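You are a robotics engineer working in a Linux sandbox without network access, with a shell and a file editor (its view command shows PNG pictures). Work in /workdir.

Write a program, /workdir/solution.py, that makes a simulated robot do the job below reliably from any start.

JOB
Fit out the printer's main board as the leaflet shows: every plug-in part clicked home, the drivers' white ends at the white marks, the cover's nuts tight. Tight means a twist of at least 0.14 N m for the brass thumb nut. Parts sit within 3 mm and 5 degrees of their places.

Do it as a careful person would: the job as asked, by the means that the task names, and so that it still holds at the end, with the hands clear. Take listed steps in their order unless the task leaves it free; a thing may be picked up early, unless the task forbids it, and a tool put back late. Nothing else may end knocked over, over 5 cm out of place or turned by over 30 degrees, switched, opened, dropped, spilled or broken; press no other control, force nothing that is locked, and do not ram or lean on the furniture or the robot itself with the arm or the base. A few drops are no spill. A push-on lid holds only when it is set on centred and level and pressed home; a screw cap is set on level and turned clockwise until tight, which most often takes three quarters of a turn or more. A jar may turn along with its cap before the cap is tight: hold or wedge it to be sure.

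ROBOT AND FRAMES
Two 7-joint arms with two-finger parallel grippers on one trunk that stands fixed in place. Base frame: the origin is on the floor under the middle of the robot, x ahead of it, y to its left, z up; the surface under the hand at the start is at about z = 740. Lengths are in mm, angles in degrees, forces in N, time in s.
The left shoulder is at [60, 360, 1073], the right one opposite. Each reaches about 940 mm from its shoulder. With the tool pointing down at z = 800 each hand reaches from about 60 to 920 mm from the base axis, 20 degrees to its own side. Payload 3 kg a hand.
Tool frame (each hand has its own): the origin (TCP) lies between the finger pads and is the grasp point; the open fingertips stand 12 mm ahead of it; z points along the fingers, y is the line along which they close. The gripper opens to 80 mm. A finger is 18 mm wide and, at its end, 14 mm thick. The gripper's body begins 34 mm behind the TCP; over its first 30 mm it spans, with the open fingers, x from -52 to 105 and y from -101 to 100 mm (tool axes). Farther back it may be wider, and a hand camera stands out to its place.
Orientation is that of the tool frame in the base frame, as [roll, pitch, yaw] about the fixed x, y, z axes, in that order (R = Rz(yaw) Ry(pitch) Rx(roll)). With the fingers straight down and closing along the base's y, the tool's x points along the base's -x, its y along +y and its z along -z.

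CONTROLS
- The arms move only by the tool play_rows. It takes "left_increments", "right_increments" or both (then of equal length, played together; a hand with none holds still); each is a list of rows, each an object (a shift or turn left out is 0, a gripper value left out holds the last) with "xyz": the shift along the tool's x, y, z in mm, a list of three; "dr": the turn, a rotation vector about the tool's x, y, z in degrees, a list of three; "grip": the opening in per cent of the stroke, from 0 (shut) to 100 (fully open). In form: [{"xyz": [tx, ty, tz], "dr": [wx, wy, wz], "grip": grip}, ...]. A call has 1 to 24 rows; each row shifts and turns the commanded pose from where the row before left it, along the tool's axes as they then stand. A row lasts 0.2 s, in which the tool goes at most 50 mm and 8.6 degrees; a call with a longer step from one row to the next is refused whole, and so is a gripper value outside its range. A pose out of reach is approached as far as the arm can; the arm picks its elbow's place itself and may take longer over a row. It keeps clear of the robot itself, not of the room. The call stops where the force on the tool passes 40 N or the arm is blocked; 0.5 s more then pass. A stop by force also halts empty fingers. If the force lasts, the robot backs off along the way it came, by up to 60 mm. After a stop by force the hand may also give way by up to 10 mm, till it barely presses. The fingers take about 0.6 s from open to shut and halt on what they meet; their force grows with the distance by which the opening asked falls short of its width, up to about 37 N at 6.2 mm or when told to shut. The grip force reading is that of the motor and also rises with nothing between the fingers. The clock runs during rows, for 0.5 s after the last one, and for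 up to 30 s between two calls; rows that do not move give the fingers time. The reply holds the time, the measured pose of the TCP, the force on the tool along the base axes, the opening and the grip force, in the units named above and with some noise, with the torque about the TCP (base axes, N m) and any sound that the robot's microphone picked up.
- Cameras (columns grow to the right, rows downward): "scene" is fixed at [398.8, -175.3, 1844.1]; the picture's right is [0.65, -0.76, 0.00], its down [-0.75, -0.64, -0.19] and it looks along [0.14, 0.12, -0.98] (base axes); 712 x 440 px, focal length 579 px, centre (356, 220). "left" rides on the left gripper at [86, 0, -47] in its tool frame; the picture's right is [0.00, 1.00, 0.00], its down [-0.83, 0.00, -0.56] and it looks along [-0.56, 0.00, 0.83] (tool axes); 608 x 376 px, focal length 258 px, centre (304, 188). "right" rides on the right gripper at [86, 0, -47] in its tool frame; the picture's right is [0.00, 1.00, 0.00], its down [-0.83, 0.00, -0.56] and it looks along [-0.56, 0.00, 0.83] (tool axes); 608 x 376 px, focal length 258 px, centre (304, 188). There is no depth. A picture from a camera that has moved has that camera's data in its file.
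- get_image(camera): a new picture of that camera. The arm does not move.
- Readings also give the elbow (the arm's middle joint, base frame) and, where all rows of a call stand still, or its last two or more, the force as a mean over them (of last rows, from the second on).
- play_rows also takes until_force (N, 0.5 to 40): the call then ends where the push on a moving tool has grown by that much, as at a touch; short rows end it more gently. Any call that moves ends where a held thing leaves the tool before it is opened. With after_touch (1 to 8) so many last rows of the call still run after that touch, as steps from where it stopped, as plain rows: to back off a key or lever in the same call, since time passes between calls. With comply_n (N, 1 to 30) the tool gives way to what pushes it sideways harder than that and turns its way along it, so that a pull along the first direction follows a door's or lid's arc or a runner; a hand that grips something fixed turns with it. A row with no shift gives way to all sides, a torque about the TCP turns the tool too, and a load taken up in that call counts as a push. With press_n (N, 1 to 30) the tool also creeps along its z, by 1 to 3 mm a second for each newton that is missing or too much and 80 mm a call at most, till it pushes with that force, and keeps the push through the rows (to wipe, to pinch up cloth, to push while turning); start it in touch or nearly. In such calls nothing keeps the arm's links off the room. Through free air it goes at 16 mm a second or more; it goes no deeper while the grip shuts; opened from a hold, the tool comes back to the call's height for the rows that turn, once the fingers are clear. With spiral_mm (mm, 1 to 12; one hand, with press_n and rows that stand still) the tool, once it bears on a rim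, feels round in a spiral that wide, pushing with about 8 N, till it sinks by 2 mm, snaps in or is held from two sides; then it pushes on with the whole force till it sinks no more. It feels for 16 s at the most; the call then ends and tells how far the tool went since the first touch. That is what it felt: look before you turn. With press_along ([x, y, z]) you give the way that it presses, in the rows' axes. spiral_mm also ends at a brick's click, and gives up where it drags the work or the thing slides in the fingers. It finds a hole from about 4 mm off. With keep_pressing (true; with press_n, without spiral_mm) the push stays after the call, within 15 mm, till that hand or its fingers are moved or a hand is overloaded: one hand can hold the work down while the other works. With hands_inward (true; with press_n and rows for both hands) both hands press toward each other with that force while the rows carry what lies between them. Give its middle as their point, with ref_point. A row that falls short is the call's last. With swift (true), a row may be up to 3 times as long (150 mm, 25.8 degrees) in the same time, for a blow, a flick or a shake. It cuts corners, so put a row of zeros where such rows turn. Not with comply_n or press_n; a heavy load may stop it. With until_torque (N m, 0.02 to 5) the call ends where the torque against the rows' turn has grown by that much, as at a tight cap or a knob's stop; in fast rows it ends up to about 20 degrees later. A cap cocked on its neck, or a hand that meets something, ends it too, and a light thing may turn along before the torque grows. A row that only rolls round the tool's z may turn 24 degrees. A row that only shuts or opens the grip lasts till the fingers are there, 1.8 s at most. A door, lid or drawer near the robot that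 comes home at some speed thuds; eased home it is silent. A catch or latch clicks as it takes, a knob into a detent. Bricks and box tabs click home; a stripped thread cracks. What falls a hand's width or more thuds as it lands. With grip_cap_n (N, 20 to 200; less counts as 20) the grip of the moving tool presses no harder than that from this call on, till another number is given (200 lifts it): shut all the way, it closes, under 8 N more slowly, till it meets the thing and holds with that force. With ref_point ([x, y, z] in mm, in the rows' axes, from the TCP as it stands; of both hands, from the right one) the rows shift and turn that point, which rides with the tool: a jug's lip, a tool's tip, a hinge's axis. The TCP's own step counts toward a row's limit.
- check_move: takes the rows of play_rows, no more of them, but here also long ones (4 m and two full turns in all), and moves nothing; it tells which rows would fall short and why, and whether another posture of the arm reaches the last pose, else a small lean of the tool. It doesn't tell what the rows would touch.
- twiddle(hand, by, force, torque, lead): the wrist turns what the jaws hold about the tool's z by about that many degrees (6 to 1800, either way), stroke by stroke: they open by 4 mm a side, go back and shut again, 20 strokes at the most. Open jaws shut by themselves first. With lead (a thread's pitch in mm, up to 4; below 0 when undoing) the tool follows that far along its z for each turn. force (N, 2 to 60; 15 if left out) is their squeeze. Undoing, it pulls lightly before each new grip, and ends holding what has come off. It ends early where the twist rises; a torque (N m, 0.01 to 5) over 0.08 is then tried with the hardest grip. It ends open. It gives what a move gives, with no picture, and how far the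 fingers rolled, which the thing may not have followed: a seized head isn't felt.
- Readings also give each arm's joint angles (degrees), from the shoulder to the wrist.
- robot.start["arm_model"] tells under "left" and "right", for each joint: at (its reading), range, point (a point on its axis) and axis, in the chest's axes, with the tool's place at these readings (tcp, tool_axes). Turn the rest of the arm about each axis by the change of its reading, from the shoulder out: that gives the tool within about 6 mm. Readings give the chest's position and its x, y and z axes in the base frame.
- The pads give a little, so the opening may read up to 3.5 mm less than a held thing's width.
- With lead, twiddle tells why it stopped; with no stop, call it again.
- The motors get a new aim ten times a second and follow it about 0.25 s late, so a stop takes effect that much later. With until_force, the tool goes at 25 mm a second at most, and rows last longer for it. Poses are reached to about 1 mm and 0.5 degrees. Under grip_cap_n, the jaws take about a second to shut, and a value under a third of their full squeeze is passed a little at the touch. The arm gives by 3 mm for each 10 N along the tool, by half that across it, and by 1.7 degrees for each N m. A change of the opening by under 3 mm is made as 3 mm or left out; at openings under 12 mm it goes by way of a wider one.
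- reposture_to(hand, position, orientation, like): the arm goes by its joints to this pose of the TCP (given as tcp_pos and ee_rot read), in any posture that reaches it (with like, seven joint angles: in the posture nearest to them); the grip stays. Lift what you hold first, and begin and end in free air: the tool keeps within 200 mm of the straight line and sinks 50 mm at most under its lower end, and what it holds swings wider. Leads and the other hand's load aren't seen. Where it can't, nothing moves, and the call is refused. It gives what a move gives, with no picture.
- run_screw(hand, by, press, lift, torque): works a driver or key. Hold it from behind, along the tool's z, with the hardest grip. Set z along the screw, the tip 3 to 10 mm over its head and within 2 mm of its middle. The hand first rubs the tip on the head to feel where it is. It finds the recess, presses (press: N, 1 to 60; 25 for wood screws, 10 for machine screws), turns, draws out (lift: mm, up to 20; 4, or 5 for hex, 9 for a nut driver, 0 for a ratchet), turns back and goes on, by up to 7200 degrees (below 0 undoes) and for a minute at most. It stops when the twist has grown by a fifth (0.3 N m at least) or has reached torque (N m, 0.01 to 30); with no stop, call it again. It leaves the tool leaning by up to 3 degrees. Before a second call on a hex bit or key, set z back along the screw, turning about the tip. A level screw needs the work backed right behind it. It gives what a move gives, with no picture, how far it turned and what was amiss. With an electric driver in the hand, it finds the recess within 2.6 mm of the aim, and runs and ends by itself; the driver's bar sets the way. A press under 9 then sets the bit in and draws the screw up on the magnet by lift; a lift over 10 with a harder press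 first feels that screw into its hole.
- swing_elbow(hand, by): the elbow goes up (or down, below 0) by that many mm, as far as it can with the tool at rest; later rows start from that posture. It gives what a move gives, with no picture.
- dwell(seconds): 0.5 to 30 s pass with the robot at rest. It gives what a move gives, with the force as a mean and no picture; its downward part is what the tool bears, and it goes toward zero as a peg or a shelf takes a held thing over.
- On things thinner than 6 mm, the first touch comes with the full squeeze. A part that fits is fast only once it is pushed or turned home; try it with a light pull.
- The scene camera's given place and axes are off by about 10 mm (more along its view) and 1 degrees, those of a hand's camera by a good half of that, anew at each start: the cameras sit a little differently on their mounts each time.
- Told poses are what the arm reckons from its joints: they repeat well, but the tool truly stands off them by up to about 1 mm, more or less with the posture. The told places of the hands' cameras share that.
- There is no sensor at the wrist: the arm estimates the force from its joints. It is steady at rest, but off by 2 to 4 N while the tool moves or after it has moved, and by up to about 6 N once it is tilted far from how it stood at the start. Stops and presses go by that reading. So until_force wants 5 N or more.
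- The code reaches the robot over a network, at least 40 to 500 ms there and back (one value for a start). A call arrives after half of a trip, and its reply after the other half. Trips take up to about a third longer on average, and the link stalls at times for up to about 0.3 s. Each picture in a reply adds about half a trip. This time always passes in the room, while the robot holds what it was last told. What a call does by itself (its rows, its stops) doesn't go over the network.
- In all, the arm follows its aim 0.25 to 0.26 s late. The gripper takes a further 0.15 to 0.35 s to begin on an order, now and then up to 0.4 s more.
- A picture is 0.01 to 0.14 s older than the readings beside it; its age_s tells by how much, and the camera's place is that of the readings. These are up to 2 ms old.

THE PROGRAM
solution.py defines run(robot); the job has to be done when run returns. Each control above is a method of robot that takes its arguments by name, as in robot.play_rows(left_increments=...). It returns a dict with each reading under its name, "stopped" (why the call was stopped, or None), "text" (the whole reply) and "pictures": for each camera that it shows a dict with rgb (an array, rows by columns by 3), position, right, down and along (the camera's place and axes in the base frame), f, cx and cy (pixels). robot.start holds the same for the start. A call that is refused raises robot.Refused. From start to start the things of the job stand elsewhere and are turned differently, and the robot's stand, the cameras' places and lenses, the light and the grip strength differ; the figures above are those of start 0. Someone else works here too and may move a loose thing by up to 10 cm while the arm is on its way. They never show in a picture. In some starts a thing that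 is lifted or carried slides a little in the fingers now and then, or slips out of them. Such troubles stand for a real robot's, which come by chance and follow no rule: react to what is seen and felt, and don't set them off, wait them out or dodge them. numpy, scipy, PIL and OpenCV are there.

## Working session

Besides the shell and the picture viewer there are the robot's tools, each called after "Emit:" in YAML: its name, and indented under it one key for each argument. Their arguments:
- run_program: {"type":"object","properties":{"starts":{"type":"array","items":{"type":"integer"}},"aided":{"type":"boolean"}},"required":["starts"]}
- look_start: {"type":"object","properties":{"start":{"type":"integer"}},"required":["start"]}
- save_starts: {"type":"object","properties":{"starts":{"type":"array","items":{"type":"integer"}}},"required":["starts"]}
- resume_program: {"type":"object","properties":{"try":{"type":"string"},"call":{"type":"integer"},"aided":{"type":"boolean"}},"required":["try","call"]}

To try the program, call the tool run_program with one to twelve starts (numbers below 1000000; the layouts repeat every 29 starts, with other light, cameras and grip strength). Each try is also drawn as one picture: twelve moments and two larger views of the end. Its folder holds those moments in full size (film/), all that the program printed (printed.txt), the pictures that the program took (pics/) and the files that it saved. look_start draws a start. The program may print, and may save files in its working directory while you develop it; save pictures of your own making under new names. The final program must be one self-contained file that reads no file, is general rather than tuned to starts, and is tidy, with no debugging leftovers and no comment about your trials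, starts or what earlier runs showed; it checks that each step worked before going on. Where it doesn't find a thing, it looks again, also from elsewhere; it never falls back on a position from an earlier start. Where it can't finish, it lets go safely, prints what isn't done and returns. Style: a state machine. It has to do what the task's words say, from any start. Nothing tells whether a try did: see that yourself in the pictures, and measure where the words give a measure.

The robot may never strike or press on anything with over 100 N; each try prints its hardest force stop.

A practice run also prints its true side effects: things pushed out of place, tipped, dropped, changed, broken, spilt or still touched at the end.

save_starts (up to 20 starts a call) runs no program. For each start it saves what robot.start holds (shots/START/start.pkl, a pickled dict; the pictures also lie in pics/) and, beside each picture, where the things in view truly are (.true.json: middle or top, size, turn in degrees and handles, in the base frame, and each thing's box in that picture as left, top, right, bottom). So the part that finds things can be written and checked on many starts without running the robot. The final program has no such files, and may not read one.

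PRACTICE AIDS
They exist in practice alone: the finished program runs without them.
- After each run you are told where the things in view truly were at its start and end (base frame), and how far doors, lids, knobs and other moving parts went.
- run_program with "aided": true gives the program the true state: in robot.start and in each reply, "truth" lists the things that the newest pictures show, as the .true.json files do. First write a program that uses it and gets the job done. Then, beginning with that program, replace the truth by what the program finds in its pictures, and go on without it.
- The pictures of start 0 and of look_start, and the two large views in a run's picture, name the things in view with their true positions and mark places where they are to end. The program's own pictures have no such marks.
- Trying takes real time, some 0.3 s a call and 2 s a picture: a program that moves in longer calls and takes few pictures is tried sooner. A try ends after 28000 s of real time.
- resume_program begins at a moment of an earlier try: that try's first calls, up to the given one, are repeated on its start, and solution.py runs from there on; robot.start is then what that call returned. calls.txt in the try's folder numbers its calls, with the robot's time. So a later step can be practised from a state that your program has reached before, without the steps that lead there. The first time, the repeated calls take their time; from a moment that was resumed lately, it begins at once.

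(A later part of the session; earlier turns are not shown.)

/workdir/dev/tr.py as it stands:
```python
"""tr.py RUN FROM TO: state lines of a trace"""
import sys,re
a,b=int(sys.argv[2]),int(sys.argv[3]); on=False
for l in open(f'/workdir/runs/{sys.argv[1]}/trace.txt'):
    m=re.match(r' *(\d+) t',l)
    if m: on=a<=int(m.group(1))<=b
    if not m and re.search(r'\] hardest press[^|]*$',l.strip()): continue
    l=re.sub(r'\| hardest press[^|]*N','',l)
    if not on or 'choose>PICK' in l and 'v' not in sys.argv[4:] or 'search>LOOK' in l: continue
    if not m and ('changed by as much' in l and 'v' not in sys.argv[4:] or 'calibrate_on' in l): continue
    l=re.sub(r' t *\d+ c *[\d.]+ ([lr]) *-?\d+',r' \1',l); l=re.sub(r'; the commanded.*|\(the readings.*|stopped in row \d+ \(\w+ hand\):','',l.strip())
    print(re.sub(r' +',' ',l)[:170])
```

```bash
cd /workdir; export OMP_NUM_THREADS=1 OPENBLAS_NUM_THREADS=1; python dev/tr.py 044_start74 0 300 | cut -c1-200 | head -70; cat tmp/t_easy.txt | cut -c1-180
```

```text
0 r choose>LOOK nut [882. -45. 746.] ASIDE o12 p40 c8
0 r look>CHOOSE nut [883.1 -44.8 756. ] y1 t180 s0.97 f0.68
8 play_rows {} [870.0, -44.9, 778.1] the right forearm leant on something, up to 9 N
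9 play_rows {} [870.5, -44.4, 778.7] the right forearm leant on something, up to 19 N
10 play_rows {} [869.8, -42.0, 779.4] the right forearm leant on something, up to 21 N
11 play_rows {} [872.6, -41.3, 781.8] the right forearm leant on something, up to 46 N | the arm was blocked (forearm on something outside)
12 play_rows {} [871.9, -42.8, 825.0] the right forearm leant on something, up to 10 N
4 r pick>LOOK
12 r look>CHOOSE nut [882.6 -44.8 756. ] y1 t180 s0.95 f0.59
21 play_rows {} [873.1, -44.9, 780.0] the right forearm leant on something, up to 12 N
22 play_rows {} [873.6, -43.9, 780.7] the right forearm leant on something, up to 26 N
23 play_rows {} [874.0, -42.8, 781.9] the right forearm leant on something, up to 36 N
24 play_rows {} [875.6, -42.6, 783.0] the right forearm leant on something, up to 45 N | the arm was blocked (forearm on something outside)
25 play_rows {} [874.4, -42.6, 827.2] the right forearm leant on something, up to 7 N
17 r pick>LOOK
25 r look>CHOOSE nut [882.1 -44.8 756. ] y0 t180 s0.96 f0.69
34 play_rows {} [872.6, -45.4, 779.9] the right forearm leant on something, up to 17 N
35 play_rows {} [873.5, -44.3, 781.2] the right forearm leant on something, up to 30 N
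36 play_rows {} [873.4, -41.6, 782.3] the right forearm leant on something, up to 37 N
37 play_rows {} [873.6, -41.4, 783.2] the right forearm leant on something, up to 46 N | the arm was blocked (forearm on something outside)
38 play_rows {} [873.6, -42.5, 826.7] the right forearm leant on something, up to 5 N
30 r pick>LOOK
38 r look>CHOOSE nut [882.6 -45. 756. ] y1 t180 s0.95 f0.61
43 r choose>SURVEY
43 r survey>CHOOSE 1 parts ['[ 680.1 -170.7 756.3] y0 t0', '[ 679.9 -169.2 756. ] y0 t0']
61 r choose>LOOK nut [881. -47. 750.] ASIDE o12 p40 c7
61 r look>CHOOSE nut [882.9 -45.2 756. ] y3 t180 s0.93 f0.59
69 play_rows {} [874.4, -44.2, 781.9] the right forearm leant on something, up to 18 N
70 play_rows {} [874.0, -41.9, 783.0] the right forearm leant on something, up to 26 N
71 play_rows {} [875.4, -41.0, 785.2] the right forearm leant on something, up to 45 N | the arm was blocked (forearm on something outside)
72 play_rows {} [874.7, -40.6, 829.0] the right forearm leant on something, up to 6 N
65 r pick>LOOK
72 r look>CHOOSE nut [882.2 -44.9 756. ] y2 t180 s0.95 f0.63
81 play_rows {} [869.7, -42.8, 781.6] the right forearm leant on something, up to 15 N
82 play_rows {} [870.6, -44.1, 782.2] the right forearm leant on something, up to 33 N
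83 play_rows {} [871.7, -41.8, 784.2] the right forearm leant on something, up to 47 N | the arm was blocked (forearm on something outside)
84 play_rows {} [871.6, -43.7, 826.3] the right forearm leant on something, up to 11 N
77 r pick>LOOK
84 r look>CHOOSE nut [882.2 -45.1 756. ] y-54 t180 s0.92 f0.50
93 play_rows {} [875.5, -43.4, 786.0] the right forearm leant on something, up to 30 N
94 play_rows {} [875.7, -41.2, 788.7] the right forearm leant on something, up to 46 N | the arm was blocked (forearm on something outside)
95 play_rows {} [875.9, -41.8, 832.8] the right forearm leant on something, up to 5 N
89 r pick>LOOK
95 r look>CHOOSE nut [882.6 -45. 756. ] y2 t180 s0.95 f0.66
100 r choose>SURVEY
100 r survey>CHOOSE 1 parts ['[ 680.1 -170.7 756.3] y0 t0', '[ 679.9 -169.2 756. ] y0 t0']
122 r choose>LOOK
122 r look>CHOOSE nut [882.6 -45. 756. ] y2 t180 s0.96 f0.60
130 play_rows {} [873.9, -45.8, 780.9] the right forearm leant on something, up to 20 N
131 play_rows {} [873.9, -43.2, 782.2] the right forearm leant on something, up to 30 N
132 play_rows {} [875.5, -42.8, 784.3] the right forearm leant on something, up to 46 N | the arm was blocked (forearm on something outside)
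133 play_rows {} [874.2, -42.7, 827.6] the right forearm leant on something, up to 6 N
126 r pick>LOOK
133 r look>CHOOSE nut [883.2 -44.9 756. ] y2 t180 s0.97 f0.67
142 play_rows {} [873.1, -45.5, 780.8] the right forearm leant on something, up to 21 N
143 play_rows {} [874.7, -45.4, 781.5] the right forearm leant on something, up to 33 N
144 play_rows {} [876.0, -45.1, 782.6] the right forearm leant on something, up to 45 N | the arm was blocked (forearm on something outside)
145 play_rows {} [875.7, -45.3, 825.9] the right forearm leant on something, up to 6 N
138 r pick>LOOK
145 r look>CHOOSE nut [882.7 -44.8 756. ] y1 t180 s0.95 f0.65
154 play_rows {} [871.1, -45.3, 780.7] the right forearm leant on something, up to 22 N
155 play_rows {} [871.0, -43.3, 782.0] the right forearm leant on something, up to 33 N
156 play_rows {} [871.7, -42.4, 783.9] the right forearm leant on something, up to 46 N | the arm was blocked (forearm on something outside)
157 play_rows {} [871.7, -42.1, 827.6] the right forearm leant on something, up to 6 N
150 r pick>LOOK
157 r look>CHOOSE nut [882.8 -44.9 756. ] y2 t180 s0.96 f0.67
162 r choose>SURVEY
162 r survey>CHOOSE 1 parts ['[ 680.1 -170.7 756.3] y0 t0', '[ 679.9 -169.2 756. ] y0 t0']
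184 r choose>LOOK nut [730. -94. 810.] ASIDE o8 p-0 c6
find_fitted d [-0.1 -0. -0.3] s-1.00 f0.07
023_start10:492 2s nut d117.0 a0 t0 s0.98 f0.76
023_start10:529 1s nut d268.7 a0 t0 s0.93 f0.68
023_start10:591 1s nut d99.0 a99 tNone s0.99 f0.76
023_start11:570 2s nut d99.0 a99 tNone s0.94 f0.60
023_start11:601 2s nut d99.0 a99 tNone s0.94 f0.62
023_start11:632 2s nut d99.0 a99 tNone s0.95 f0.66
023_start12:505 1s nut d99.0 a99 tNone s0.99 f0.73
023_start12:532 3s nut d99.0 a99 tNone s0.96 f0.64
023_start12:561 1s nut d99.0 a99 tNone s0.97 f0.76
023_start13:475 1s nut d222.7 a0 t0 s0.98 f0.83
023_start13:506 2s nut d108.7 a0 t0 s0.98 f0.81
023_start13:581 1s nut d99.0 a99 tNone s0.98 f0.79
023_start4:498 1s nut d267.9 a0 t0 s0.99 f0.80
023_start4:534 1s nut d347.3 a0 t0 s0.98 f0.80
023_start4:598 1s nut d99.0 a99 tNone s0.98 f0.81
023_start5:464 1s nut d166.7 a0 t0 s0.98 f0.79
023_start5:492 1s nut d150.5 a0 t0 s0.96 f0.76
023_start5:522 1s nut d221.1 a0 t0 s0.97 f0.71
023_start7:559 1s nut d240.0 a0 t0 s0.96 f0.81
023_start7:587 1s nut d189.0 a0 t0 s0.99 f0.83
023_start7:622 1s nut d152.1 a0 t0 s0.99 f0.86
023_start8:467 1s nut d119.1 a0 t0 s0.97 f0.81
023_start8:533 1s nut d99.0 a99 tNone s0.98 f0.79
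023_start8:563 2s nut d99.0 a99 tNone s0.98 f0.83
023_start9:454 1s nut d254.9 a0 t0 s0.99 f0.77
023_start9:512 3s nut d99.0 a99 tNone s0.98 f0.71
023_start9:543 1s nut d99.0 a99 tNone s0.99 f0.76
024_start14:289 1s blue fuse d2.0 a0 t90 s0.94 f0.71
024_start15:568 3s blue fuse d1.6 a0 t90 s0.94 f0.83; MISSED motor driver [679.0, -92.0, 767.0] t180
024_start17:692 2s nut d144.2 a0 t0 s0.97 f0.81
024_start17:765 1s nut d99.0 a99 tNone s0.96 f0.78
024_start17:805 1s nut d99.0 a99 tNone s0.93 f0.79
024_start17:836 2s nut d99.0 a99 tNone s0.97 f0.69
024_start17:872 2s nut d99.0 a99 tNone s0.95 f0.80
026_start14:236 2s blue fuse d99.0 a99 tNone s0.71 f0.78; FALSE terminal block [443. -32. 756.] s0.97; FALSE red fuse [439.   8. 742.] s0.95; FALSE sleeve [501. -39. 759.] s0.92; F
026_start14:666 2s nut d99.0 a99 tNone s0.98 f0.82
026_start14:707 1s nut d99.0 a99 tNone s0.96 f0.82
026_start14:761 1s nut d99.0 a99 tNone s0.98 f0.77
026_start14:778 1s nut d99.0 a99 tNone s0.93 f0.77
026_start14:798 2s nut d99.0 a99 tNone s0.97 f0.76
026_start15:760 1s sleeve d99.0 a99 tNone s0.91 f0.87; FALSE sleeve [781.  -1. 759.] s0.91
026_start15:779 2s sleeve d99.0 a99 tNone s0.94 f0.90; FALSE sleeve [480. -21. 759.] s0.94
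026_start15:801 1s sleeve d99.0 a99 tNone s0.99 f0.91; FALSE sleeve [720.  82. 745.] s0.99
026_start15:820 2s sleeve d99.0 a99 tNone s1.00 f0.97; FALSE sleeve [478. -16. 746.] s1.00
026_start15:859 1s cover d99.0 a99 tNone s0.88 f0.80
026_start15:882 4s cover d99.0 a99 tNone s0.68 f0.76
026_start15:894 5s cover d99.0 a99 tNone s0.78 f0.72
026_start15:911 1s cover d99.0 a99 tNone s0.86 f0.80
026_start15:961 1s nut d171.8 a180 t180 s0.97 f0.79
026_start15:979 2s nut d46.0 a0 t180 s0.83 f0.72
026_start15:1029 2s nut d220.6 a0 t180 s0.89 f0.48
026_start19:194 1s relay d2.2 a0 t0 s0.99 f0.81
026_start19:920 2s nut d236.1 a0 t0 s0.99 f0.62
026_start19:966 1s nut d126.1 a0 t0 s0.99 f0.78
026_start19:1106 1s nut d52.1 a0 t0 s0.99 f0.73
026_start19:1225 2s nut d99.0 a99 tNone s0.93 f0.71
040_start49:343 5s driver d2.0 a1 t0 s0.82 f0.67
040_start49:544 1s blue fuse d2.3 a0 t90 s0.92 f0.88
040_start49:560 2s blue fuse d2.2 a0 t90 s0.81 f0.79
040_start49:1267 2s nut d161.9 a0 t0 s0.97 f0.79
040_start49:1293 1s nut d135.6 a0 t0 s0.97 f0.79
040_start49:1312 2s nut d197.0 a0 t0 s0.96 f0.77
040_start49:1360 2s nut d256.9 a180 t180 s0.98 f0.81
040_start49:1377 2s nut d235.0 a180 t180 s0.97 f0.68
040_start51:125 5s driver d2.3 a1 t0 s0.88 f0.60
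040_start51:145 3s driver d2.1 a2 t0 s0.86 f0.57
040_start51:331 2s blue fuse d2.4 a0 t90 s0.95 f0.78
040_start51:364 5s MISSED blue fuse [626.0, -168.0, 759.0] t90
040_start51:499 2s blue fuse d2.5 a0 t90 s0.93 f0.77
040_start51:541 6s blue fuse d0.8 a1 t90 s0.92 f0.88; FALSE sleeve [628. -22. 809.] s0.38
040_start51:636 2s red fuse d2.6 a0 t90 s0.75 f0.66
040_start51:1006 1s MISSED terminal block [602.0, -96.0, 769.0] t0
040_start53:217 6s driver d1.1 a0 t0 s0.60 f0.63; FALSE nut [515.  17. 749.] s0.52
040_start53:455 2s MISSED red fuse [466.0, -19.0, 743.0] t90
040_start53:712 1s cover d99.0 a99 tNone s0.64 f0.81
040_start53:754 3s nut d152.5 a0 t0 s0.42 f0.79; FALSE nut [561. 102. 749.] s0.42
040_start53:854 3s nut d99.0 a99 tNone s0.29 f0.80; FALSE nut [515.  17. 749.] s0.29
040_start53:914 3s nut d99.0 a99 tNone s0.30 f0.80; FALSE nut [557.  50. 749.] s0.30
040_start54:663 1s nut d273.9 a90 t90 s0.98 f0.76
040_start54:703 1s nut d229.5 a90 t90 s0.96 f0.74
040_start54:730 1s nut d218.2 a0 t90 s0.93 f0.69
040_start54:744 1s nut d349.3 a0 t90 s0.94 f0.62
040_start54:814 1s nut d294.0 a90 t90 s0.99 f0.74
040_start54:830 1s nut d348.8 a90 t90 s0.99 f0.77
040_start55:938 1s nut d174.1 a0 t0 s0.99 f0.80
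040_start55:956 2s nut d188.9 a180 t0 s0.87 f0.66
040_start55:987 2s nut d477.8 a0 t0 s0.98 f0.76
040_start55:1007 1s nut d443.1 a90 t0 s0.96 f0.79
040_start55:1075 1s nut d220.1 a0 t0 s0.98 f0.72
040_start55:1219 2s nut d99.0 a99 tNone s0.98 f0.78
040_start56:873 1s nut d153.2 a0 t0 s0.99 f0.75
040_start56:928 2s nut d52.8 a180 t180 s0.99 f0.73
040_start56:1017 2s nut d99.0 a99 tNone s0.98 f0.70
040_start56:1074 1s nut d99.0 a99 tNone s0.98 f0.71
040_start56:1093 1s nut d99.0 a99 tNone s0.93 f0.61
040_start56:1155 1s nut d99.0 a99 tNone s0.99 f0.79
040_start74:112 7s driver d1.2 a1 t0 s0.85 f0.61; FALSE driver [730.  50. 759.] s0.72; FALSE driver [733.  99. 759.] s0.69
040_start74:461 2s blue fuse d99.0 a99 tNone s0.47 f0.78; FALSE sleeve [538.  -1. 760.] s0.92; FALSE blue fuse [480. -20. 746.] s0.47
040_start74:949 1s sleeve d99.0 a99 tNone s0.97 f0.97; FALSE sleeve [ 807. -105.  760.] s0.97
040_start74:979 1s cover d99.0 a99 tNone s0.86 f0.63
040_start74:1000 1s nut d174.9 a0 t0 s0.99 f0.60
040_start74:1067 1s nut d99.0 a99 tNone s0.99 f0.60
040_start74:1098 1s nut d99.0 a99 tNone s0.92 f0.61
040_start74:1138 2s nut d99.0 a99 tNone s0.92 f0.56
040_start74:1160 1s nut d99.0 a99 tNone s0.95 f0.64
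649 cases 105 bad; cpu mean 2.2 max 11.8

real	12m14.097s
user	24m0.868s
sys	0m4.619s
```

```bash
cd /workdir && wc -l src/*.py && cat dev/build.sh && grep -n "WRIST_HEIGHT" -r src && cat src/a_base.py src/c_arm.py
```

```text
    86 src/a_base.py
   374 src/b1_vision.py
   115 src/b2_models.py
   359 src/b3_scene.py
   156 src/b4_world.py
   189 src/c_arm.py
   345 src/d_plan.py
   452 src/e_job.py
  2076 total
#!/bin/bash
# build.sh [dev [extra]]
cd /workdir
cat src/*.py > solution.py
if [ "$1" = dev ]; then cat dev/logwrap.py dev/devrun.py $2 >> solution.py; fi
python -m pyflakes solution.py 2>/dev/null || python -c "import ast;ast.parse(open('solution.py').read())"
src/d_plan.py:10:CLEAR_HEIGHT, WRIST_HEIGHT = 95.0, 140.0
src/d_plan.py:94:                   3 * (arm.posture(tool)[0][2] - self.world.table - WRIST_HEIGHT))
import copy
import enum
import itertools
from collections import namedtuple
from functools import cached_property

import cv2
import numpy as np
from scipy.spatial import KDTree
from scipy.spatial.transform import Rotation

# ---------------------------------------------------------------------------------------------
# Poses: 4 x 4 matrices, mm and degrees
# ---------------------------------------------------------------------------------------------

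UP = np.array([0.0, 0.0, 1.0])


def pose(rotation=np.eye(3), position=(0, 0, 0)):
    matrix = np.eye(4)
    matrix[:3, :3], matrix[:3, 3] = rotation, position
    return matrix


def shift(x=0.0, y=0.0, z=0.0):
    return pose(position=(x, y, z))


def turn(x=0.0, y=0.0, z=0.0):
    return pose(cv2.Rodrigues(np.radians([x, y, z]).astype(float))[0])


def nudge(change):
    """The pose for three shifts followed by a rotation vector."""
    return shift(*change[:3]) @ turn(*change[3:6])


def inverse(matrix):
    return pose(matrix[:3, :3].T, -matrix[:3, :3].T @ matrix[:3, 3])


def apply(matrix, points):
    return np.asarray(points, float) @ matrix[:3, :3].T + matrix[:3, 3]


def rotation_vector(matrix):
    return Rotation.from_matrix(matrix[:3, :3]).as_rotvec(degrees=True)


def unit(vectors):
    return vectors / np.maximum(np.linalg.norm(vectors, axis=-1, keepdims=True), 1e-9)


def wrap(angle):
    return (angle + 180.0) % 360.0 - 180.0


def heading(vector):
    return np.degrees(np.arctan2(vector[1], vector[0]))


def apart(one, other):
    """The distance of two points as seen from above."""
    return float(np.hypot(one[0] - other[0], one[1] - other[1]))


def hand_pose(position, yaw=0.0, pitch=0.0):
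    """A tool that points down and closes level. Its camera's side rises with the pitch."""
    return shift(*position) @ turn(z=yaw) @ turn(y=180) @ turn(y=pitch)


def yaw_of(tool):
    return wrap(heading(tool[:3, 1]) - 90.0)


def pitch_of(tool):
    return np.degrees(np.arctan2(tool[2, 0], -tool[2, 2]))


def squared(tool):
    """The nearest tool pose that closes level."""
    return hand_pose(tool[:3, 3], yaw_of(tool), pitch_of(tool))


def at_height(matrix, z):
    return shift(z=z - matrix[2, 3]) @ matrix


# ---------------------------------------------------------------------------------------------
# The arms
# ---------------------------------------------------------------------------------------------

STROKE = 80.0
UPPER_ARM, FOREARM, WRIST_OFFSET, HAND_LENGTH = 326.6, 392.8, 88.0, 210.4
FOREARM_CRANK = np.radians(12.1)
ROLL_MIDDLE, ROLL_RANGE = -45.0, 164.0
THREAD_PITCH = 0.8
# From the shoulder, ahead, outward and up: where the upper arm stands upright, and where the hand rests.
UPRIGHT_AT, REST_AT = (460.0, 110.0, -120.0), (560.0, 140.0, -120.0)
REST_JOINTS = [-15.0, 15.0, 0.0, 120.0, 0.0, 45.0, -15.0]


def grip_row(opening):
    return {"grip": float(np.clip(100.0 * opening / STROKE, 0, 100))}


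class Arm:
    """One arm with its gripper and camera. It keeps track of the pose that it was last told."""

    def __init__(self, robot, side, reply):
        self.robot, self.side = robot, side
        self.reply = reply      # the newest readings, which both arms share
        self.outward = 1.0 if side == "left" else -1.0
        self.aim = self.tool
        self.shoulder = np.array(robot.start["arm_model"][side]["point"][0]) + robot.start["chest position"]
        picture = robot.start["pictures"][side]
        axes = Rotation.from_matrix(np.array([picture["right"], picture["down"], picture["along"]]).T)
        self.mount = self.told_mount = inverse(self.tool) @ pose(axes.as_matrix(), picture["position"])
        self.board = None       # the board's pose as this arm reckons it
        self.snapped = False    # whether something was heard to click home

    @property
    def tool(self):
        rotation = Rotation.from_euler("xyz", self.reply[self.side + "_ee_rot"], degrees=True)
        return pose(rotation.as_matrix(), self.reply[self.side + "_tcp_pos"])

    @property
    def gap(self):
        return self.reply[self.side + "_finger_gap"]

    @property
    def joints(self):
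        return np.array(self.reply[self.side + "_joint angles"])

    @property
    def wound_up(self):
        """Whether the shoulder has turned far from its plain posture."""
        return abs(self.joints[2]) > 65.0

    @property
    def cramped(self):
        """Whether a joint is at or near its stop."""
        return abs(self.joints[[0, 2, 4]]).max() > 145.0 or self.said("out of reach")

    def said(self, words):
        return words in self.reply["text"]

    def from_shoulder(self, offset):
        return hand_pose(self.shoulder + np.multiply(offset, (1.0, self.outward, 1.0)))

    def posture(self, tool):
        """The wrist's place, its bend and its roll, with the elbow up."""
        along = tool[:3, 2]
        hinge = unit(np.cross(UP, tool[:3, 3] - self.shoulder))
        for _ in range(3):
            offset = unit(np.cross(along, hinge))
            span = tool[:3, 3] - HAND_LENGTH * along - WRIST_OFFSET * offset - self.shoulder
            stretch = np.linalg.norm(span)
            cosine = np.clip((FOREARM ** 2 + stretch ** 2 - UPPER_ARM ** 2) / (2 * FOREARM * stretch), -1, 1)
            droop = np.arccos(cosine) - np.arcsin(span[2] / stretch) + FOREARM_CRANK
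            forearm = unit(span * [1, 1, 0]) * np.cos(droop) - UP * np.sin(droop)
            hinge = np.cross(forearm, along) + 0.1 * hinge
            hinge = unit(hinge) * np.sign(hinge @ np.cross(UP, span))
        bend = np.degrees(np.arctan2(np.cross(forearm, along) @ hinge, forearm @ along))
        roll = np.degrees(np.arctan2(offset @ tool[:3, 1], -offset @ tool[:3, 0]))
        return self.shoulder + span, bend, wrap(-ROLL_MIDDLE * self.outward - roll)

    def slack(self, tool):
        """How far a pose lies within the arm's reach; below zero it is not to be used."""
        wrist, bend, roll = self.posture(tool)
        stretch = np.linalg.norm(wrist - self.shoulder)
        return min(708.0 - stretch, stretch - 235.0, 3 * (bend + 12.0), 3 * (ROLL_RANGE - 14.0 - abs(roll)))

    def free_yaw(self, tool):
        """The tool's yaw, counted such that no way between two values passes the wrist's stop."""
        middle = heading(tool[:3, 3] - self.shoulder) + ROLL_MIDDLE * self.outward
        return middle + wrap(yaw_of(tool) - middle)

    def stations(self, start, goal, step):
        """The poses on the way to a goal, one for each row."""
        ends = [np.r_[tool[:3, 3], self.free_yaw(tool), pitch_of(tool), rotation_vector(inverse(squared(tool)) @ tool)]
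                for tool in (start, goal)]
        way, swing, lean = (np.linalg.norm(values) for values in np.split(ends[1] - ends[0], (3, 5)))
        count = int(np.ceil(max(1, way / step, (swing + lean) / 7.0)))
        return [hand_pose(values[:3], *values[3:5]) @ turn(*values[5:]) for values in np.linspace(*ends, count + 1)[1:]]

    def play(self, rows, **options):
        """Plays rows and tells whether they all ran."""
        self.reply.update(self.robot.play_rows(**{self.side + "_increments": rows}, **options))
        for row in rows:
            self.aim = self.aim @ nudge([*row.get("xyz", (0, 0, 0)), *row.get("dr", (0, 0, 0))])
        self.snapped |= self.said("snap") or self.said("click")
        done = not self.reply["stopped"] and not self.said("out of reach")
        if not done or "press_n" in options or np.linalg.norm(self.aim[:3, 3] - self.tool[:3, 3]) > 2.5:
            self.aim = self.tool
        return done

    def move(self, *goals, step=45.0, opening=None, **options):
        """Goes through the given poses, with a short rest at each, and takes an opening (mm) at the first."""
        rows, start = [], self.aim
        for goal in goals:
            stations = self.stations(start, goal, step)
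            changes = [inverse(one) @ other for one, other in zip([start] + stations, stations)]
            if not rows or not np.allclose(start, goal, atol=1e-3):
                rows += [{"xyz": change[:3, 3].tolist(), "dr": rotation_vector(change).tolist()} for change in changes]
                rows.append({} if opening is None else grip_row(opening))
            start, opening = goal, None
        return all(self.play(rows[k:k + 24], **options) for k in range(0, len(rows), 24))

    def rise(self, height, step=25.0):
        return self.move(shift(z=height) @ self.aim, step=step)

    def lower(self, depth, force):
        """Goes straight down, the last bit slowly, till a touch at the most."""
        down = -self.aim[2, :3]
        steps = [max(depth - 3.0, 0.0) / 2] * 2 + [min(depth, 3.0) / 4] * 4
        return self.play([{"xyz": (step * down).tolist()} for step in steps] + [{}], until_force=force)

    def reach(self, goal, **options):
        """Goes to a pose, and makes up for what the arm then misses it by."""
        done = self.move(goal, step=20.0, **options)
        for _ in range(2):
            miss = goal[:3, 3] - self.tool[:3, 3]
            if done and np.linalg.norm(miss) > 0.6:
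                done = self.move(shift(*0.8 * miss) @ self.aim)
        return done

    def press(self, force, along, **options):
        """Pushes along a direction of the tool."""
        self.play([{}] * 6, press_n=force, press_along=along.tolist(), **options)

    def feel(self, force, along):
        """Pushes while feeling round in a spiral, and tells whether the held part is caught from the sides."""
        start = self.tool
        self.press(force, along, spiral_mm=4)
        if self.reply["stopped"]:
            return self.said("held from two sides")
        stayed = apart(start[:3, 3], self.tool[:3, 3]) < 0.5
        self.play([{}] * 5, comply_n=3)
        return stayed

    def twiddle(self, angle, squeeze, torque):
        """Turns a nut between the fingers and tells whether the twist rose to a torque."""
        self.reply.update(self.robot.twiddle(hand=self.side, by=angle, force=squeeze, torque=torque, lead=THREAD_PITCH))
        self.aim = self.tool
        return self.said("rose to the torque")

    def unwind(self):
        """Rolls the wrist away from its stop."""
        roll = self.joints[6] - ROLL_MIDDLE
        count = int(max(0.0, abs(roll) - 100.0) / 20.0)
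        if count:
            self.play([{"dr": [0.0, 0.0, float(20.0 * self.outward * np.sign(roll))]}] * count)

    def straighten(self):
        """From where the upper arm can stand upright: raises the elbow and goes to rest in the plain posture."""
        rest = self.from_shoulder(REST_AT)
        try:
            self.reply.update(self.robot.swing_elbow(hand=self.side, by=300))
            self.reply.update(self.robot.reposture_to(hand=self.side, position=rest[:3, 3].tolist(),
                                                      orientation=[180.0, 0.0, 180.0], like=REST_JOINTS))
        except self.robot.Refused:
            self.move(rest)
        self.aim = self.tool

    def grip(self, opening, gently=False):
        self.play([grip_row(opening)], grip_cap_n=20 if gently else 200)

    def look(self):
        return View(self, self.robot.get_image(camera=self.side)["pictures"][self.side])

    def viewpoint(self, target, yaw, pitch, distance):
        """The tool pose that has a point in the middle of the picture, at a given distance."""
        sight = hand_pose((0, 0, 0), yaw, pitch) @ self.mount
        return hand_pose(np.asarray(target) - sight[:3, 3] - distance * sight[:3, 2], yaw, pitch)
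```

```bash
cd /workdir && cat src/d_plan.py
```

```text
# ---------------------------------------------------------------------------------------------
# Planning: where the hand has room, and how a part gets to its seat
# ---------------------------------------------------------------------------------------------

FINGERTIP, PAD_END = 12.3, 10.4
DRAG_LENGTH, POOR_GRASP = 28.0, 14.0
LEAST_ROOM = 1.0
CLEAR_HEIGHT, WRIST_HEIGHT = 95.0, 140.0
RELEASE = 7.0
SIDE_GAPS = (6.0, 4.0, 2.5, 1.6)
# What is tried to find room: the hand's turns aside for a look, its pitches and its shifts along the pads for a grasp.
SWINGS = (0, -60, 60, -30, 30, -90, 90)
PITCHES = (0, 14, -14, 27, -27, 40, -40)
SLIDES = (0, 2, -2, 4, -4, 6, -6, 8, -8, 11, -11, 15, -15)
# Boxes round a finger (y from its pad) and round the rest of the hand (y from its middle), low and high corner.
FINGER_BOXES = np.array([[(-9.2, 0, -5), (9.2, 14.3, FINGERTIP)], [(-10, 0, -14), (10, 21, -5)],
                         [(-11, 4, -34), (11, 27, -14)]])
BODY_BOXES = np.array([[(-23, 0, -103), (23, 105, -32)], [(-55, 0, -83), (0, 20, -40)], [(0, 0, -95), (111, 20, -42)],
                       [(-55, 0, -160), (55, 105, -100)], [(-70, 0, -270), (70, 70, -150)]], float)

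# A grasp: the tool's pose, the opening on the way there, the width of the part and its pose in the tool's frame.
Grasp = namedtuple("Grasp", "arm tool opening width held")
# A stroke: the tool's pose with the shut fingers on top of a part, and the shift that draws the part along.
Stroke = namedtuple("Stroke", "arm tool pull")
# A plan: a grasp that takes a part to its seat, to the other hand or to a free spot; or a stroke that drags it.
Plan = namedtuple("Plan", "part grasp way cost")
Way = enum.Enum("Way", "TO_SEAT TO_OTHER_HAND ASIDE DRAGGED")


def hand_boxes(opening, width):
    """The boxes of a hand whose fingers close from an opening to a width."""
    return np.concatenate([FINGER_BOXES + [(0, width / 2, 0), (0, opening / 2, 0)], BODY_BOXES])


def room(tool, boxes, points, rises=(0, 7, 16, 30, 50)):
    """The least distance from points to the hand, at a pose and straight above it."""
    least = 20.0
    for rise in rises:
        local = apply(inverse(shift(z=rise) @ tool), points)
        local[:, 1] = abs(local[:, 1])
        for low, high in boxes:
            near = local[((local > low - least) & (local < high + least)).all(1)]
            if len(near):
                least = min(least, np.linalg.norm(np.maximum(np.maximum(low - near, near - high), 0), axis=1).min())
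        if least < LEAST_ROOM:
            break
    return least


def lowest(tool, boxes):
    """The height of the lowest corner of boxes that ride with the tool."""
    return tool[2, 3] + (boxes * tool[2, :3]).min(1).sum(1).min()


def pinched_area(kind, held, width):
    """The area of a pad that meets a part, or zero if the pads would pass over much of its width."""
    points = apply(held, kind.shape.points)
    points = points[(abs(points[:, 0]) < 9.0) & (points[:, 2] < PAD_END)]
    if len(points) < 3 or np.ptp(points[:, 1]) < 0.6 * width:
        return 0.0
    return cv2.contourArea(cv2.convexHull(points[:, ::2].astype(np.float32)))


def taker_hold(kind, held):
    """The pose, in a part's frame, of the hand that takes it by its top from one that holds it by its foot."""
    turns = [shift(z=kind.split + FINGERTIP + 1.0) @ turn(x=180) @ turn(z=angle) for angle in range(0, 360, 90)]
    spin = turn(z=heading(held[1, :2]) - 90.0) if not kind.period else np.eye(4)
    return min((spin @ option for option in turns), key=lambda option: option[:3, 1] @ held[1, :3])


def ready_to_fit(kind, held):
    """Whether a part that is held in a given way can go to its seat like that."""
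    square = kind is COVER or not kind.period or abs(held[1, 1]) > 0.9
    grip = apply(held, (0, 0, kind.hold))
    return square and held[2, 2] < -0.99 and (abs(grip[::2]) < ((2.5, 3.0) if kind is NUT else (4.5, 6.5))).all()


class Planner:
    def __init__(self, world, arms):
        self.world, self.arms = world, arms
        self.misses = []        # the tool poses of grasps that failed

    def other(self, arm):
        return next(other for other in self.arms if other is not arm)

    def has_missed(self, tool):
        return any((abs(tool - miss) < (0.15, 0.15, 0.15, 2.5)).all() for miss in self.misses)

    def leeway(self, arm, tool):
        """How far a low pose and the way up from it lie within reach, with the wrist above all on the table."""
        return min(arm.slack(tool), arm.slack(shift(z=70) @ tool),
                   3 * (arm.posture(tool)[0][2] - self.world.table - WRIST_HEIGHT))

    def route(self, arm, goal, load):
        """Poses that lead to a goal over all that is on the table, clear of the leaflet and within reach."""
        boxes = hand_boxes(STROKE, 0)
        if load:
            corners = apply(load.place, load.kind.shape.corners)
            boxes = np.concatenate([boxes, [(corners.min(0), corners.max(0))]])
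        start, end = (shift(z=max(0.0, self.world.table + CLEAR_HEIGHT - lowest(tool, boxes))) @ tool
                      for tool in (arm.aim, goal))
        leaflet = apply(self.world.leaflet, LEAFLET.points)

        def margin(tool):
            return min(arm.slack(tool) + 15.0, room(tool, boxes, leaflet, (0,)), 15.0)

        def drawn_in(tool, radius):
            inward = (arm.shoulder - tool[:3, 3]) * (1, 1, 0)
            return shift(*unit(inward) * max(0.0, np.linalg.norm(inward) - radius)) @ tool

        routes, enough = [], min(margin(start), margin(end)) - 0.5
        for radius in (1000, 760, 700, 640, 580, 520, 460):
            way = [start, drawn_in(start, radius), drawn_in(end, radius), end]
            tools = itertools.chain(*(arm.stations(one, other, 30.0) for one, other in zip(way, way[1:])))
            routes.append((min(map(margin, tools)), way + [goal]))
            if routes[-1][0] >= enough:
                break
        return max(routes, key=lambda route: route[0])[1]

    def viewpoints(self, arm, part, attempt=0):
        """Two poses side by side from which a hand's camera sees a part well, from a new side at each attempt; or None."""
        world, best = self.world, (np.inf, None)
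        foot = np.r_[part.centre[:2], world.table]
        points, boxes = world.obstacles(foot, []), hand_boxes(STROKE, 0)
        corners = apply(inverse(world.board) @ part.place, part.kind.rough.corners[::2]) + UP
        height = 150 if part.kind is COVER else 108 + world.floor_at(foot) - world.table
        for swing, pitch, beyond in itertools.product(SWINGS, (0, -20), (30, -5, -45, -90)):
            yaw = heading(foot - arm.shoulder) + swing
            tools = [hand_pose(apply(hand_pose(foot, yaw), (-beyond, side, -height)), yaw, pitch) for side in (-55, 55)]
            cost = abs(swing - SWINGS[attempt % len(SWINGS)]) / 90 - pitch / 20 + abs(beyond - (-45 if part.kind is COVER else 30)) / 100
            if cost < best[0] and min(arm.slack(tool) for tool in tools) > 0:
                eyes = [(inverse(world.board) @ tool @ arm.mount)[:3, 3] for tool in tools]
                cost += 3 * sum(1 - world.assembly.open_to(corners, eye).mean() for eye in eyes)
                if cost < best[0] and min(room(tool, boxes, points, (0,)) for tool in tools) > 8:
                    best = (cost, tools)
        return best[1] and sorted(best[1], key=lambda tool: apart(tool[:3, 3], arm.aim[:3, 3]))

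    def fitting(self, arm, kind, held, seats):
        """A seat for a part that is held in a given way and the part's pose on the board, or None."""
        turns = [turn(z=angle) for angle in range(0, 360, kind.period or 15)]
        options = []
        for seat, spin in itertools.product(seats, turns):
            tool = arm.board @ seat.place @ spin @ inverse(held)
            slack = self.leeway(arm, tool)
            over_board = -unit(seat.place[:2, 3]) @ (inverse(arm.board) @ tool)[:2, 0] * (not kind.period)
            if slack > 0:
                options.append((-min(slack, 90) / 60 - over_board - arm.outward * seat.place[1, 3] / 200, seat, spin, tool))
        width, points = kind.size[:2] @ abs(held[1, :2]) if kind.period else kind.size[1], self.world.obstacles(arm.board[:3, 3], [])
        for _, seat, spin, tool in sorted(options, key=lambda option: option[0]):
            if room(tool, hand_boxes(width + RELEASE, width), points, (0, 15)) > LEAST_ROOM:
                return seat, seat.place @ spin
        return None

    def pressing(self, seat, working):
        """An arm, best the working one, and its tool pose with the shut fingers on top of a fitted part."""
        touch = seat.place @ shift(z=seat.kind.size[2] + FINGERTIP)
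        options = [(arm, squared(arm.board @ touch @ turn(z=angle) @ turn(y=180))) for arm in self.arms for angle in (0, 180)]
        return max(options, key=lambda option: min(self.leeway(*option), 40.0 if option[0] is working else 20.0))

    def grasp(self, arm, part, stance, tool, width, points):
        """The grasp at a tool pose, opened as far as there is room, with that room; or None."""
        if self.leeway(arm, tool) < 0 or lowest(tool, BODY_BOXES) < self.world.table:
            return None
        if self.has_missed(tool) or room(tool, BODY_BOXES, apply(stance, part.kind.rough.points), (0,)) < LEAST_ROOM:
            return None
        for side in SIDE_GAPS:
            space = room(tool, hand_boxes(width + 2 * side, width), points)
            if space > max(LEAST_ROOM, 0.6 * side):
                return Grasp(arm, tool, width + 2 * side, width, inverse(tool) @ stance), min(space, side)
        return None

    @staticmethod
    def top_grasps(part):
        """The stances, tool poses and widths that hold a standing part: as for fitting or, inverted, by its foot."""
        kind = part.kind
        hold = shift(z=kind.hold) @ turn(y=180) if part.upright else shift(z=kind.split - 1.0 - FINGERTIP)
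        angles = (0, 90) if kind is COVER else (0, 180) if kind is DRIVER else (0,)
        for stance, angle in itertools.product(part.stances(), angles):
            yield stance, squared(stance @ turn(z=angle) @ hold), kind.size[0 if angle % 180 else 1]

    @staticmethod
    def side_grasps(part):
        """The stances, tool poses and widths that hold a lying part by its foot, with the camera on that side."""
        for stance in part.stances():
            point = apply(stance, (0, 0, part.kind.split - 10.0))
            height = max(part.bottom + 0.6, part.centre[2] - 6.0) + FINGERTIP
            tool = hand_pose((*point[:2], height), heading(stance[:3, 2]))
            yield stance, tool, part.kind.size @ abs(tool[:3, 1] @ stance[:3, :3])

    def onward(self, part, seats, arms):
        """The best plan that takes a part on without first moving it to a free spot, or None.

        A hand that can't reach the seat takes a part over only to stand it up, which a fuse won't do.
        """
        level, lean = part.levelled()
        if lean > 3.0 or part.kind is not seats[0].kind:
            return None
        points, plans = self.world.obstacles(part.centre, [part]), []
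        options = list(self.side_grasps(level) if abs(level.place[2, 2]) < 0.5 else self.top_grasps(level))
        for arm in arms:
            fitter, way = (arm, Way.TO_SEAT) if part.upright else (self.other(arm), Way.TO_OTHER_HAND)
            known = {}
            for stance, tool, width in sorted(options, key=lambda option: -min(arm.slack(option[1]), 90)):
                grasp, space = self.grasp(arm, part, stance, tool, width, points) or (None, 0)
                if not grasp:
                    continue
                held = grasp.held if part.upright else inverse(taker_hold(part.kind, grasp.held))
                key = tuple(np.round(held[1, :3]))
                if key not in known:
                    known[key] = self.fitting(fitter, part.kind, held, seats)
                if known[key] or not part.upright and part.kind not in FUSES:
                    cost = 6 - space + apart(arm.shoulder, part.centre) / 300 + 3 * (not known[key])
                    plans.append(Plan(part, grasp, way, cost))
                    if space >= 6:
                        break
        return min(plans, key=lambda plan: plan.cost, default=None)

    def closings(self, part):
        """The yaws along which the fingers may close on a part, with their costs."""
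        costs = {}
        for askew, stance, axis, sign in itertools.product((0, 22, -22), part.stances(), range(3), (1, -1)):
            if abs(stance[2, axis]) < 0.6:
                yaw = (heading(sign * stance[:3, axis]) - 90 + askew) % 360
                costs.setdefault(yaw // 15, (yaw, abs(askew) / 3 + 4 * abs(stance[2, axis])))
        along_rows = [(heading(self.world.board[:3, 0]) + angle, 8.0) for angle in range(0, 360, 90)]
        return list(costs.values()) + along_rows * bool(self.world.over_board(part.centre))

    def any_grasps(self, part, points, arms):
        """Every way of picking a part up with its cost, the plainest first."""
        kind, middle = part.kind, apply(part.place, (0, 0, part.kind.size[2] / 2))
        low = part.bottom + (max(kind.hold - 15.0, 2.0) if part.upright else 0.6)
        heights = {max(low, part.centre[2] - 7.0): 0.0, max(low, part.centre[2] - 4.0) + 1.5: 2.0}
        if kind.period:
            heights[max(low, part.centre[2]) + 2.5] = 5.0
        near = points[np.linalg.norm(points - middle, axis=1) < 55]
        options = [(cost + abs(pitch) / 15 + abs(slide) / 4 + heights[height], yaw, pitch, slide, height)
                   for (yaw, cost), pitch, slide, height in itertools.product(self.closings(part), PITCHES, SLIDES, heights)]
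        for cost, yaw, pitch, slide, height in sorted(options):
            length, width, _ = np.ptp(apply(turn(z=-yaw) @ part.place, kind.solid), axis=0)
            if abs(slide) > length / 2 + 2:
                continue
            tool = hand_pose(apply(hand_pose(middle, yaw), (slide, 0, 0)), yaw, pitch) @ shift(z=-5.0)
            tool = shift(z=height - lowest(tool, FINGER_BOXES[:1])) @ tool
            if room(tool, hand_boxes(width + 2 * SIDE_GAPS[-1], width)[:2], near, (0,)) < LEAST_ROOM:
                continue
            area = pinched_area(kind, inverse(tool) @ part.place, width)
            for arm in arms if area > 8.0 else ():
                grasp, space = self.grasp(arm, part, part.place, tool, width, points) or (None, 0)
                if grasp:
                    yield grasp, cost + 6 - space + 30 / area + apart(arm.shoulder, middle) / 300

    def strokes(self, part, arms):
        """The strokes that draw a part away from what it lies against, the one that frees it most first."""
        points = self.world.obstacles(part.centre, [part])
        solid = apply(part.place, part.kind.rough.points)
        walls = KDTree(points[points[:, 2] > part.bottom + 1.0])
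        pulls = []
        for angle in range(0, 360, 15):
            pull = DRAG_LENGTH * turn(z=angle)[:3, 0]
            gaps = [min(walls.query(solid + share * pull)[0].min(), 20.0) for share in np.linspace(0, 1, 9)]
            if min(gaps[1:]) > np.clip(0.9 * gaps[0], 1.0, 1.8) and gaps[-1] > gaps[0] + 3.0:
                pulls.append((gaps[-1] + gaps[2], angle, pull))
        offsets = sorted(itertools.product((0, -4, 4, -7, 7), (0, -5, 5, -9, 9, -12, 12)), key=np.linalg.norm)
        for _, angle, pull in sorted(pulls, key=lambda option: -option[0]):
            for offset, yaw in itertools.product(offsets, range(0, 360, 45)):
                tool = hand_pose((*part.centre[:2], part.top + FINGERTIP), angle + yaw) @ shift(*offset)
                way = [shift(*share * pull) @ tool for share in (0.0, 0.3, 0.6, 1.0)]
                if not self.has_missed(tool) and all(room(stop, hand_boxes(0, 0), points) > LEAST_ROOM for stop in way):
                    yield from (Stroke(arm, tool, pull) for arm in arms if min(self.leeway(arm, stop) for stop in way[::3]) > 0)

    def aside(self, part, arms):
        """The best plan that moves a part into the open, or None. It is dragged where grasps are poor or have failed."""
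        grasps = itertools.islice(self.any_grasps(part, self.world.obstacles(part.centre, [part]), arms), 12)
        plan = min((Plan(part, grasp, Way.ASIDE, cost) for grasp, cost in grasps), key=lambda plan: plan.cost, default=None)
        misses = sum(apart(miss[:3, 3], part.centre) < 25 for miss in self.misses)
        if not plan or part.top < part.bottom + 18.0 and (plan.cost > POOR_GRASP or misses % 3 == 2):
            stroke = next(self.strokes(part, arms), None)
            if stroke:
                return Plan(part, stroke, Way.DRAGGED, POOR_GRASP + apart(stroke.arm.shoulder, part.centre) / 300)
        return plan

    def can_be_picked(self, part, points):
        return next(self.any_grasps(part, points, self.arms), None) is not None

    def in_the_way(self, parts):
        """The loose parts that keep the hand from one of the given ones."""
        return [other for part in parts for other in self.world.parts
                if other is not part and apart(other.centre, part.centre) < 130
                and self.can_be_picked(part, self.world.obstacles(part.centre, [part, other]))]

    def shut_in_by(self, seat):
        """The loose parts that the hand could not get at once a seat is filled."""
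        fitted = apply(self.world.board @ seat.place, seat.kind.rough.points)
        return [part for part in self.world.parts if part.kind is not seat.kind and apart(part.centre, fitted.mean(0)) < 220
                and not self.can_be_picked(part, np.r_[self.world.obstacles(part.centre, [part]), fitted])]

    def choose(self, seats, seen, arm, insist):
        """The next move towards filling some seats, or None.

        Among equals, a part that an arm has just seen comes first; if insisted on, it does so with any grasp.
        """
        def onward(part, arms):
            return self.onward(part, seats, arms)

        def choices():
            yield self.world.strays(), onward
            yield self.world.strays(), self.aside
            yield self.shut_in_by(seats[0]) if seats[0].kind is COVER else [], self.aside
            yield self.world.loose(seats[0].kind), onward
            yield self.world.loose(seats[0].kind), self.aside
            yield self.in_the_way(self.world.loose(seats[0].kind)), self.aside

        for parts, planning in choices():
            plan = seen in parts and (planning(seen, [arm]) or insist and self.aside(seen, [arm]))
            plan = plan or min(filter(None, (planning(part, self.arms) for part in parts)),
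                               key=lambda plan: plan.cost, default=None)
            if plan:
                return plan
        return None

    def spot(self, arm, load, seats):
        """The tool pose that sets a held part down in the open, best such that it can go on from there; or None."""
        world, fallback = self.world, None
        pitch = min(range(-40, 46), key=lambda pitch: abs(pitch) / 50
                    + Part(load.kind, hand_pose((0, 0, 0), 0, pitch) @ load.place).levelled()[1])
        boxes = hand_boxes(arm.gap + 12, arm.gap)
        need = 150 if load.kind is COVER else 50
        sites = itertools.product(world.board[0, 3] - np.arange(130, 330, 35), world.board[1, 3] + np.arange(-350, 400, 50))
        for site in sorted(sites, key=lambda site: apart(site, (480, 0)))[:70]:
            points = world.obstacles(np.array(site), [])
            if site[0] < 330 or np.linalg.norm(points[:, :2] - site, axis=1).min(initial=np.inf) < need:
                continue
            for yaw in sorted(range(0, 360, 20), key=lambda yaw: abs(wrap(yaw - yaw_of(arm.aim)))):
                tool = hand_pose((*site, 0), yaw, pitch)
                low = min(Part(load.kind, tool @ load.place).bottom, lowest(tool, boxes) - 0.3)
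                tool = shift(z=world.table + 0.3 - low) @ tool
                if self.leeway(arm, tool) < 10 or room(tool, boxes, points) < 5:
                    continue
                fallback = tool if fallback is None else fallback
                part = Part(load.kind, tool @ load.place).on_floor(world.table)
                if not seats or load.kind is not seats[0].kind or self.onward(part, seats, self.arms):
                    return tool
        return fallback
```

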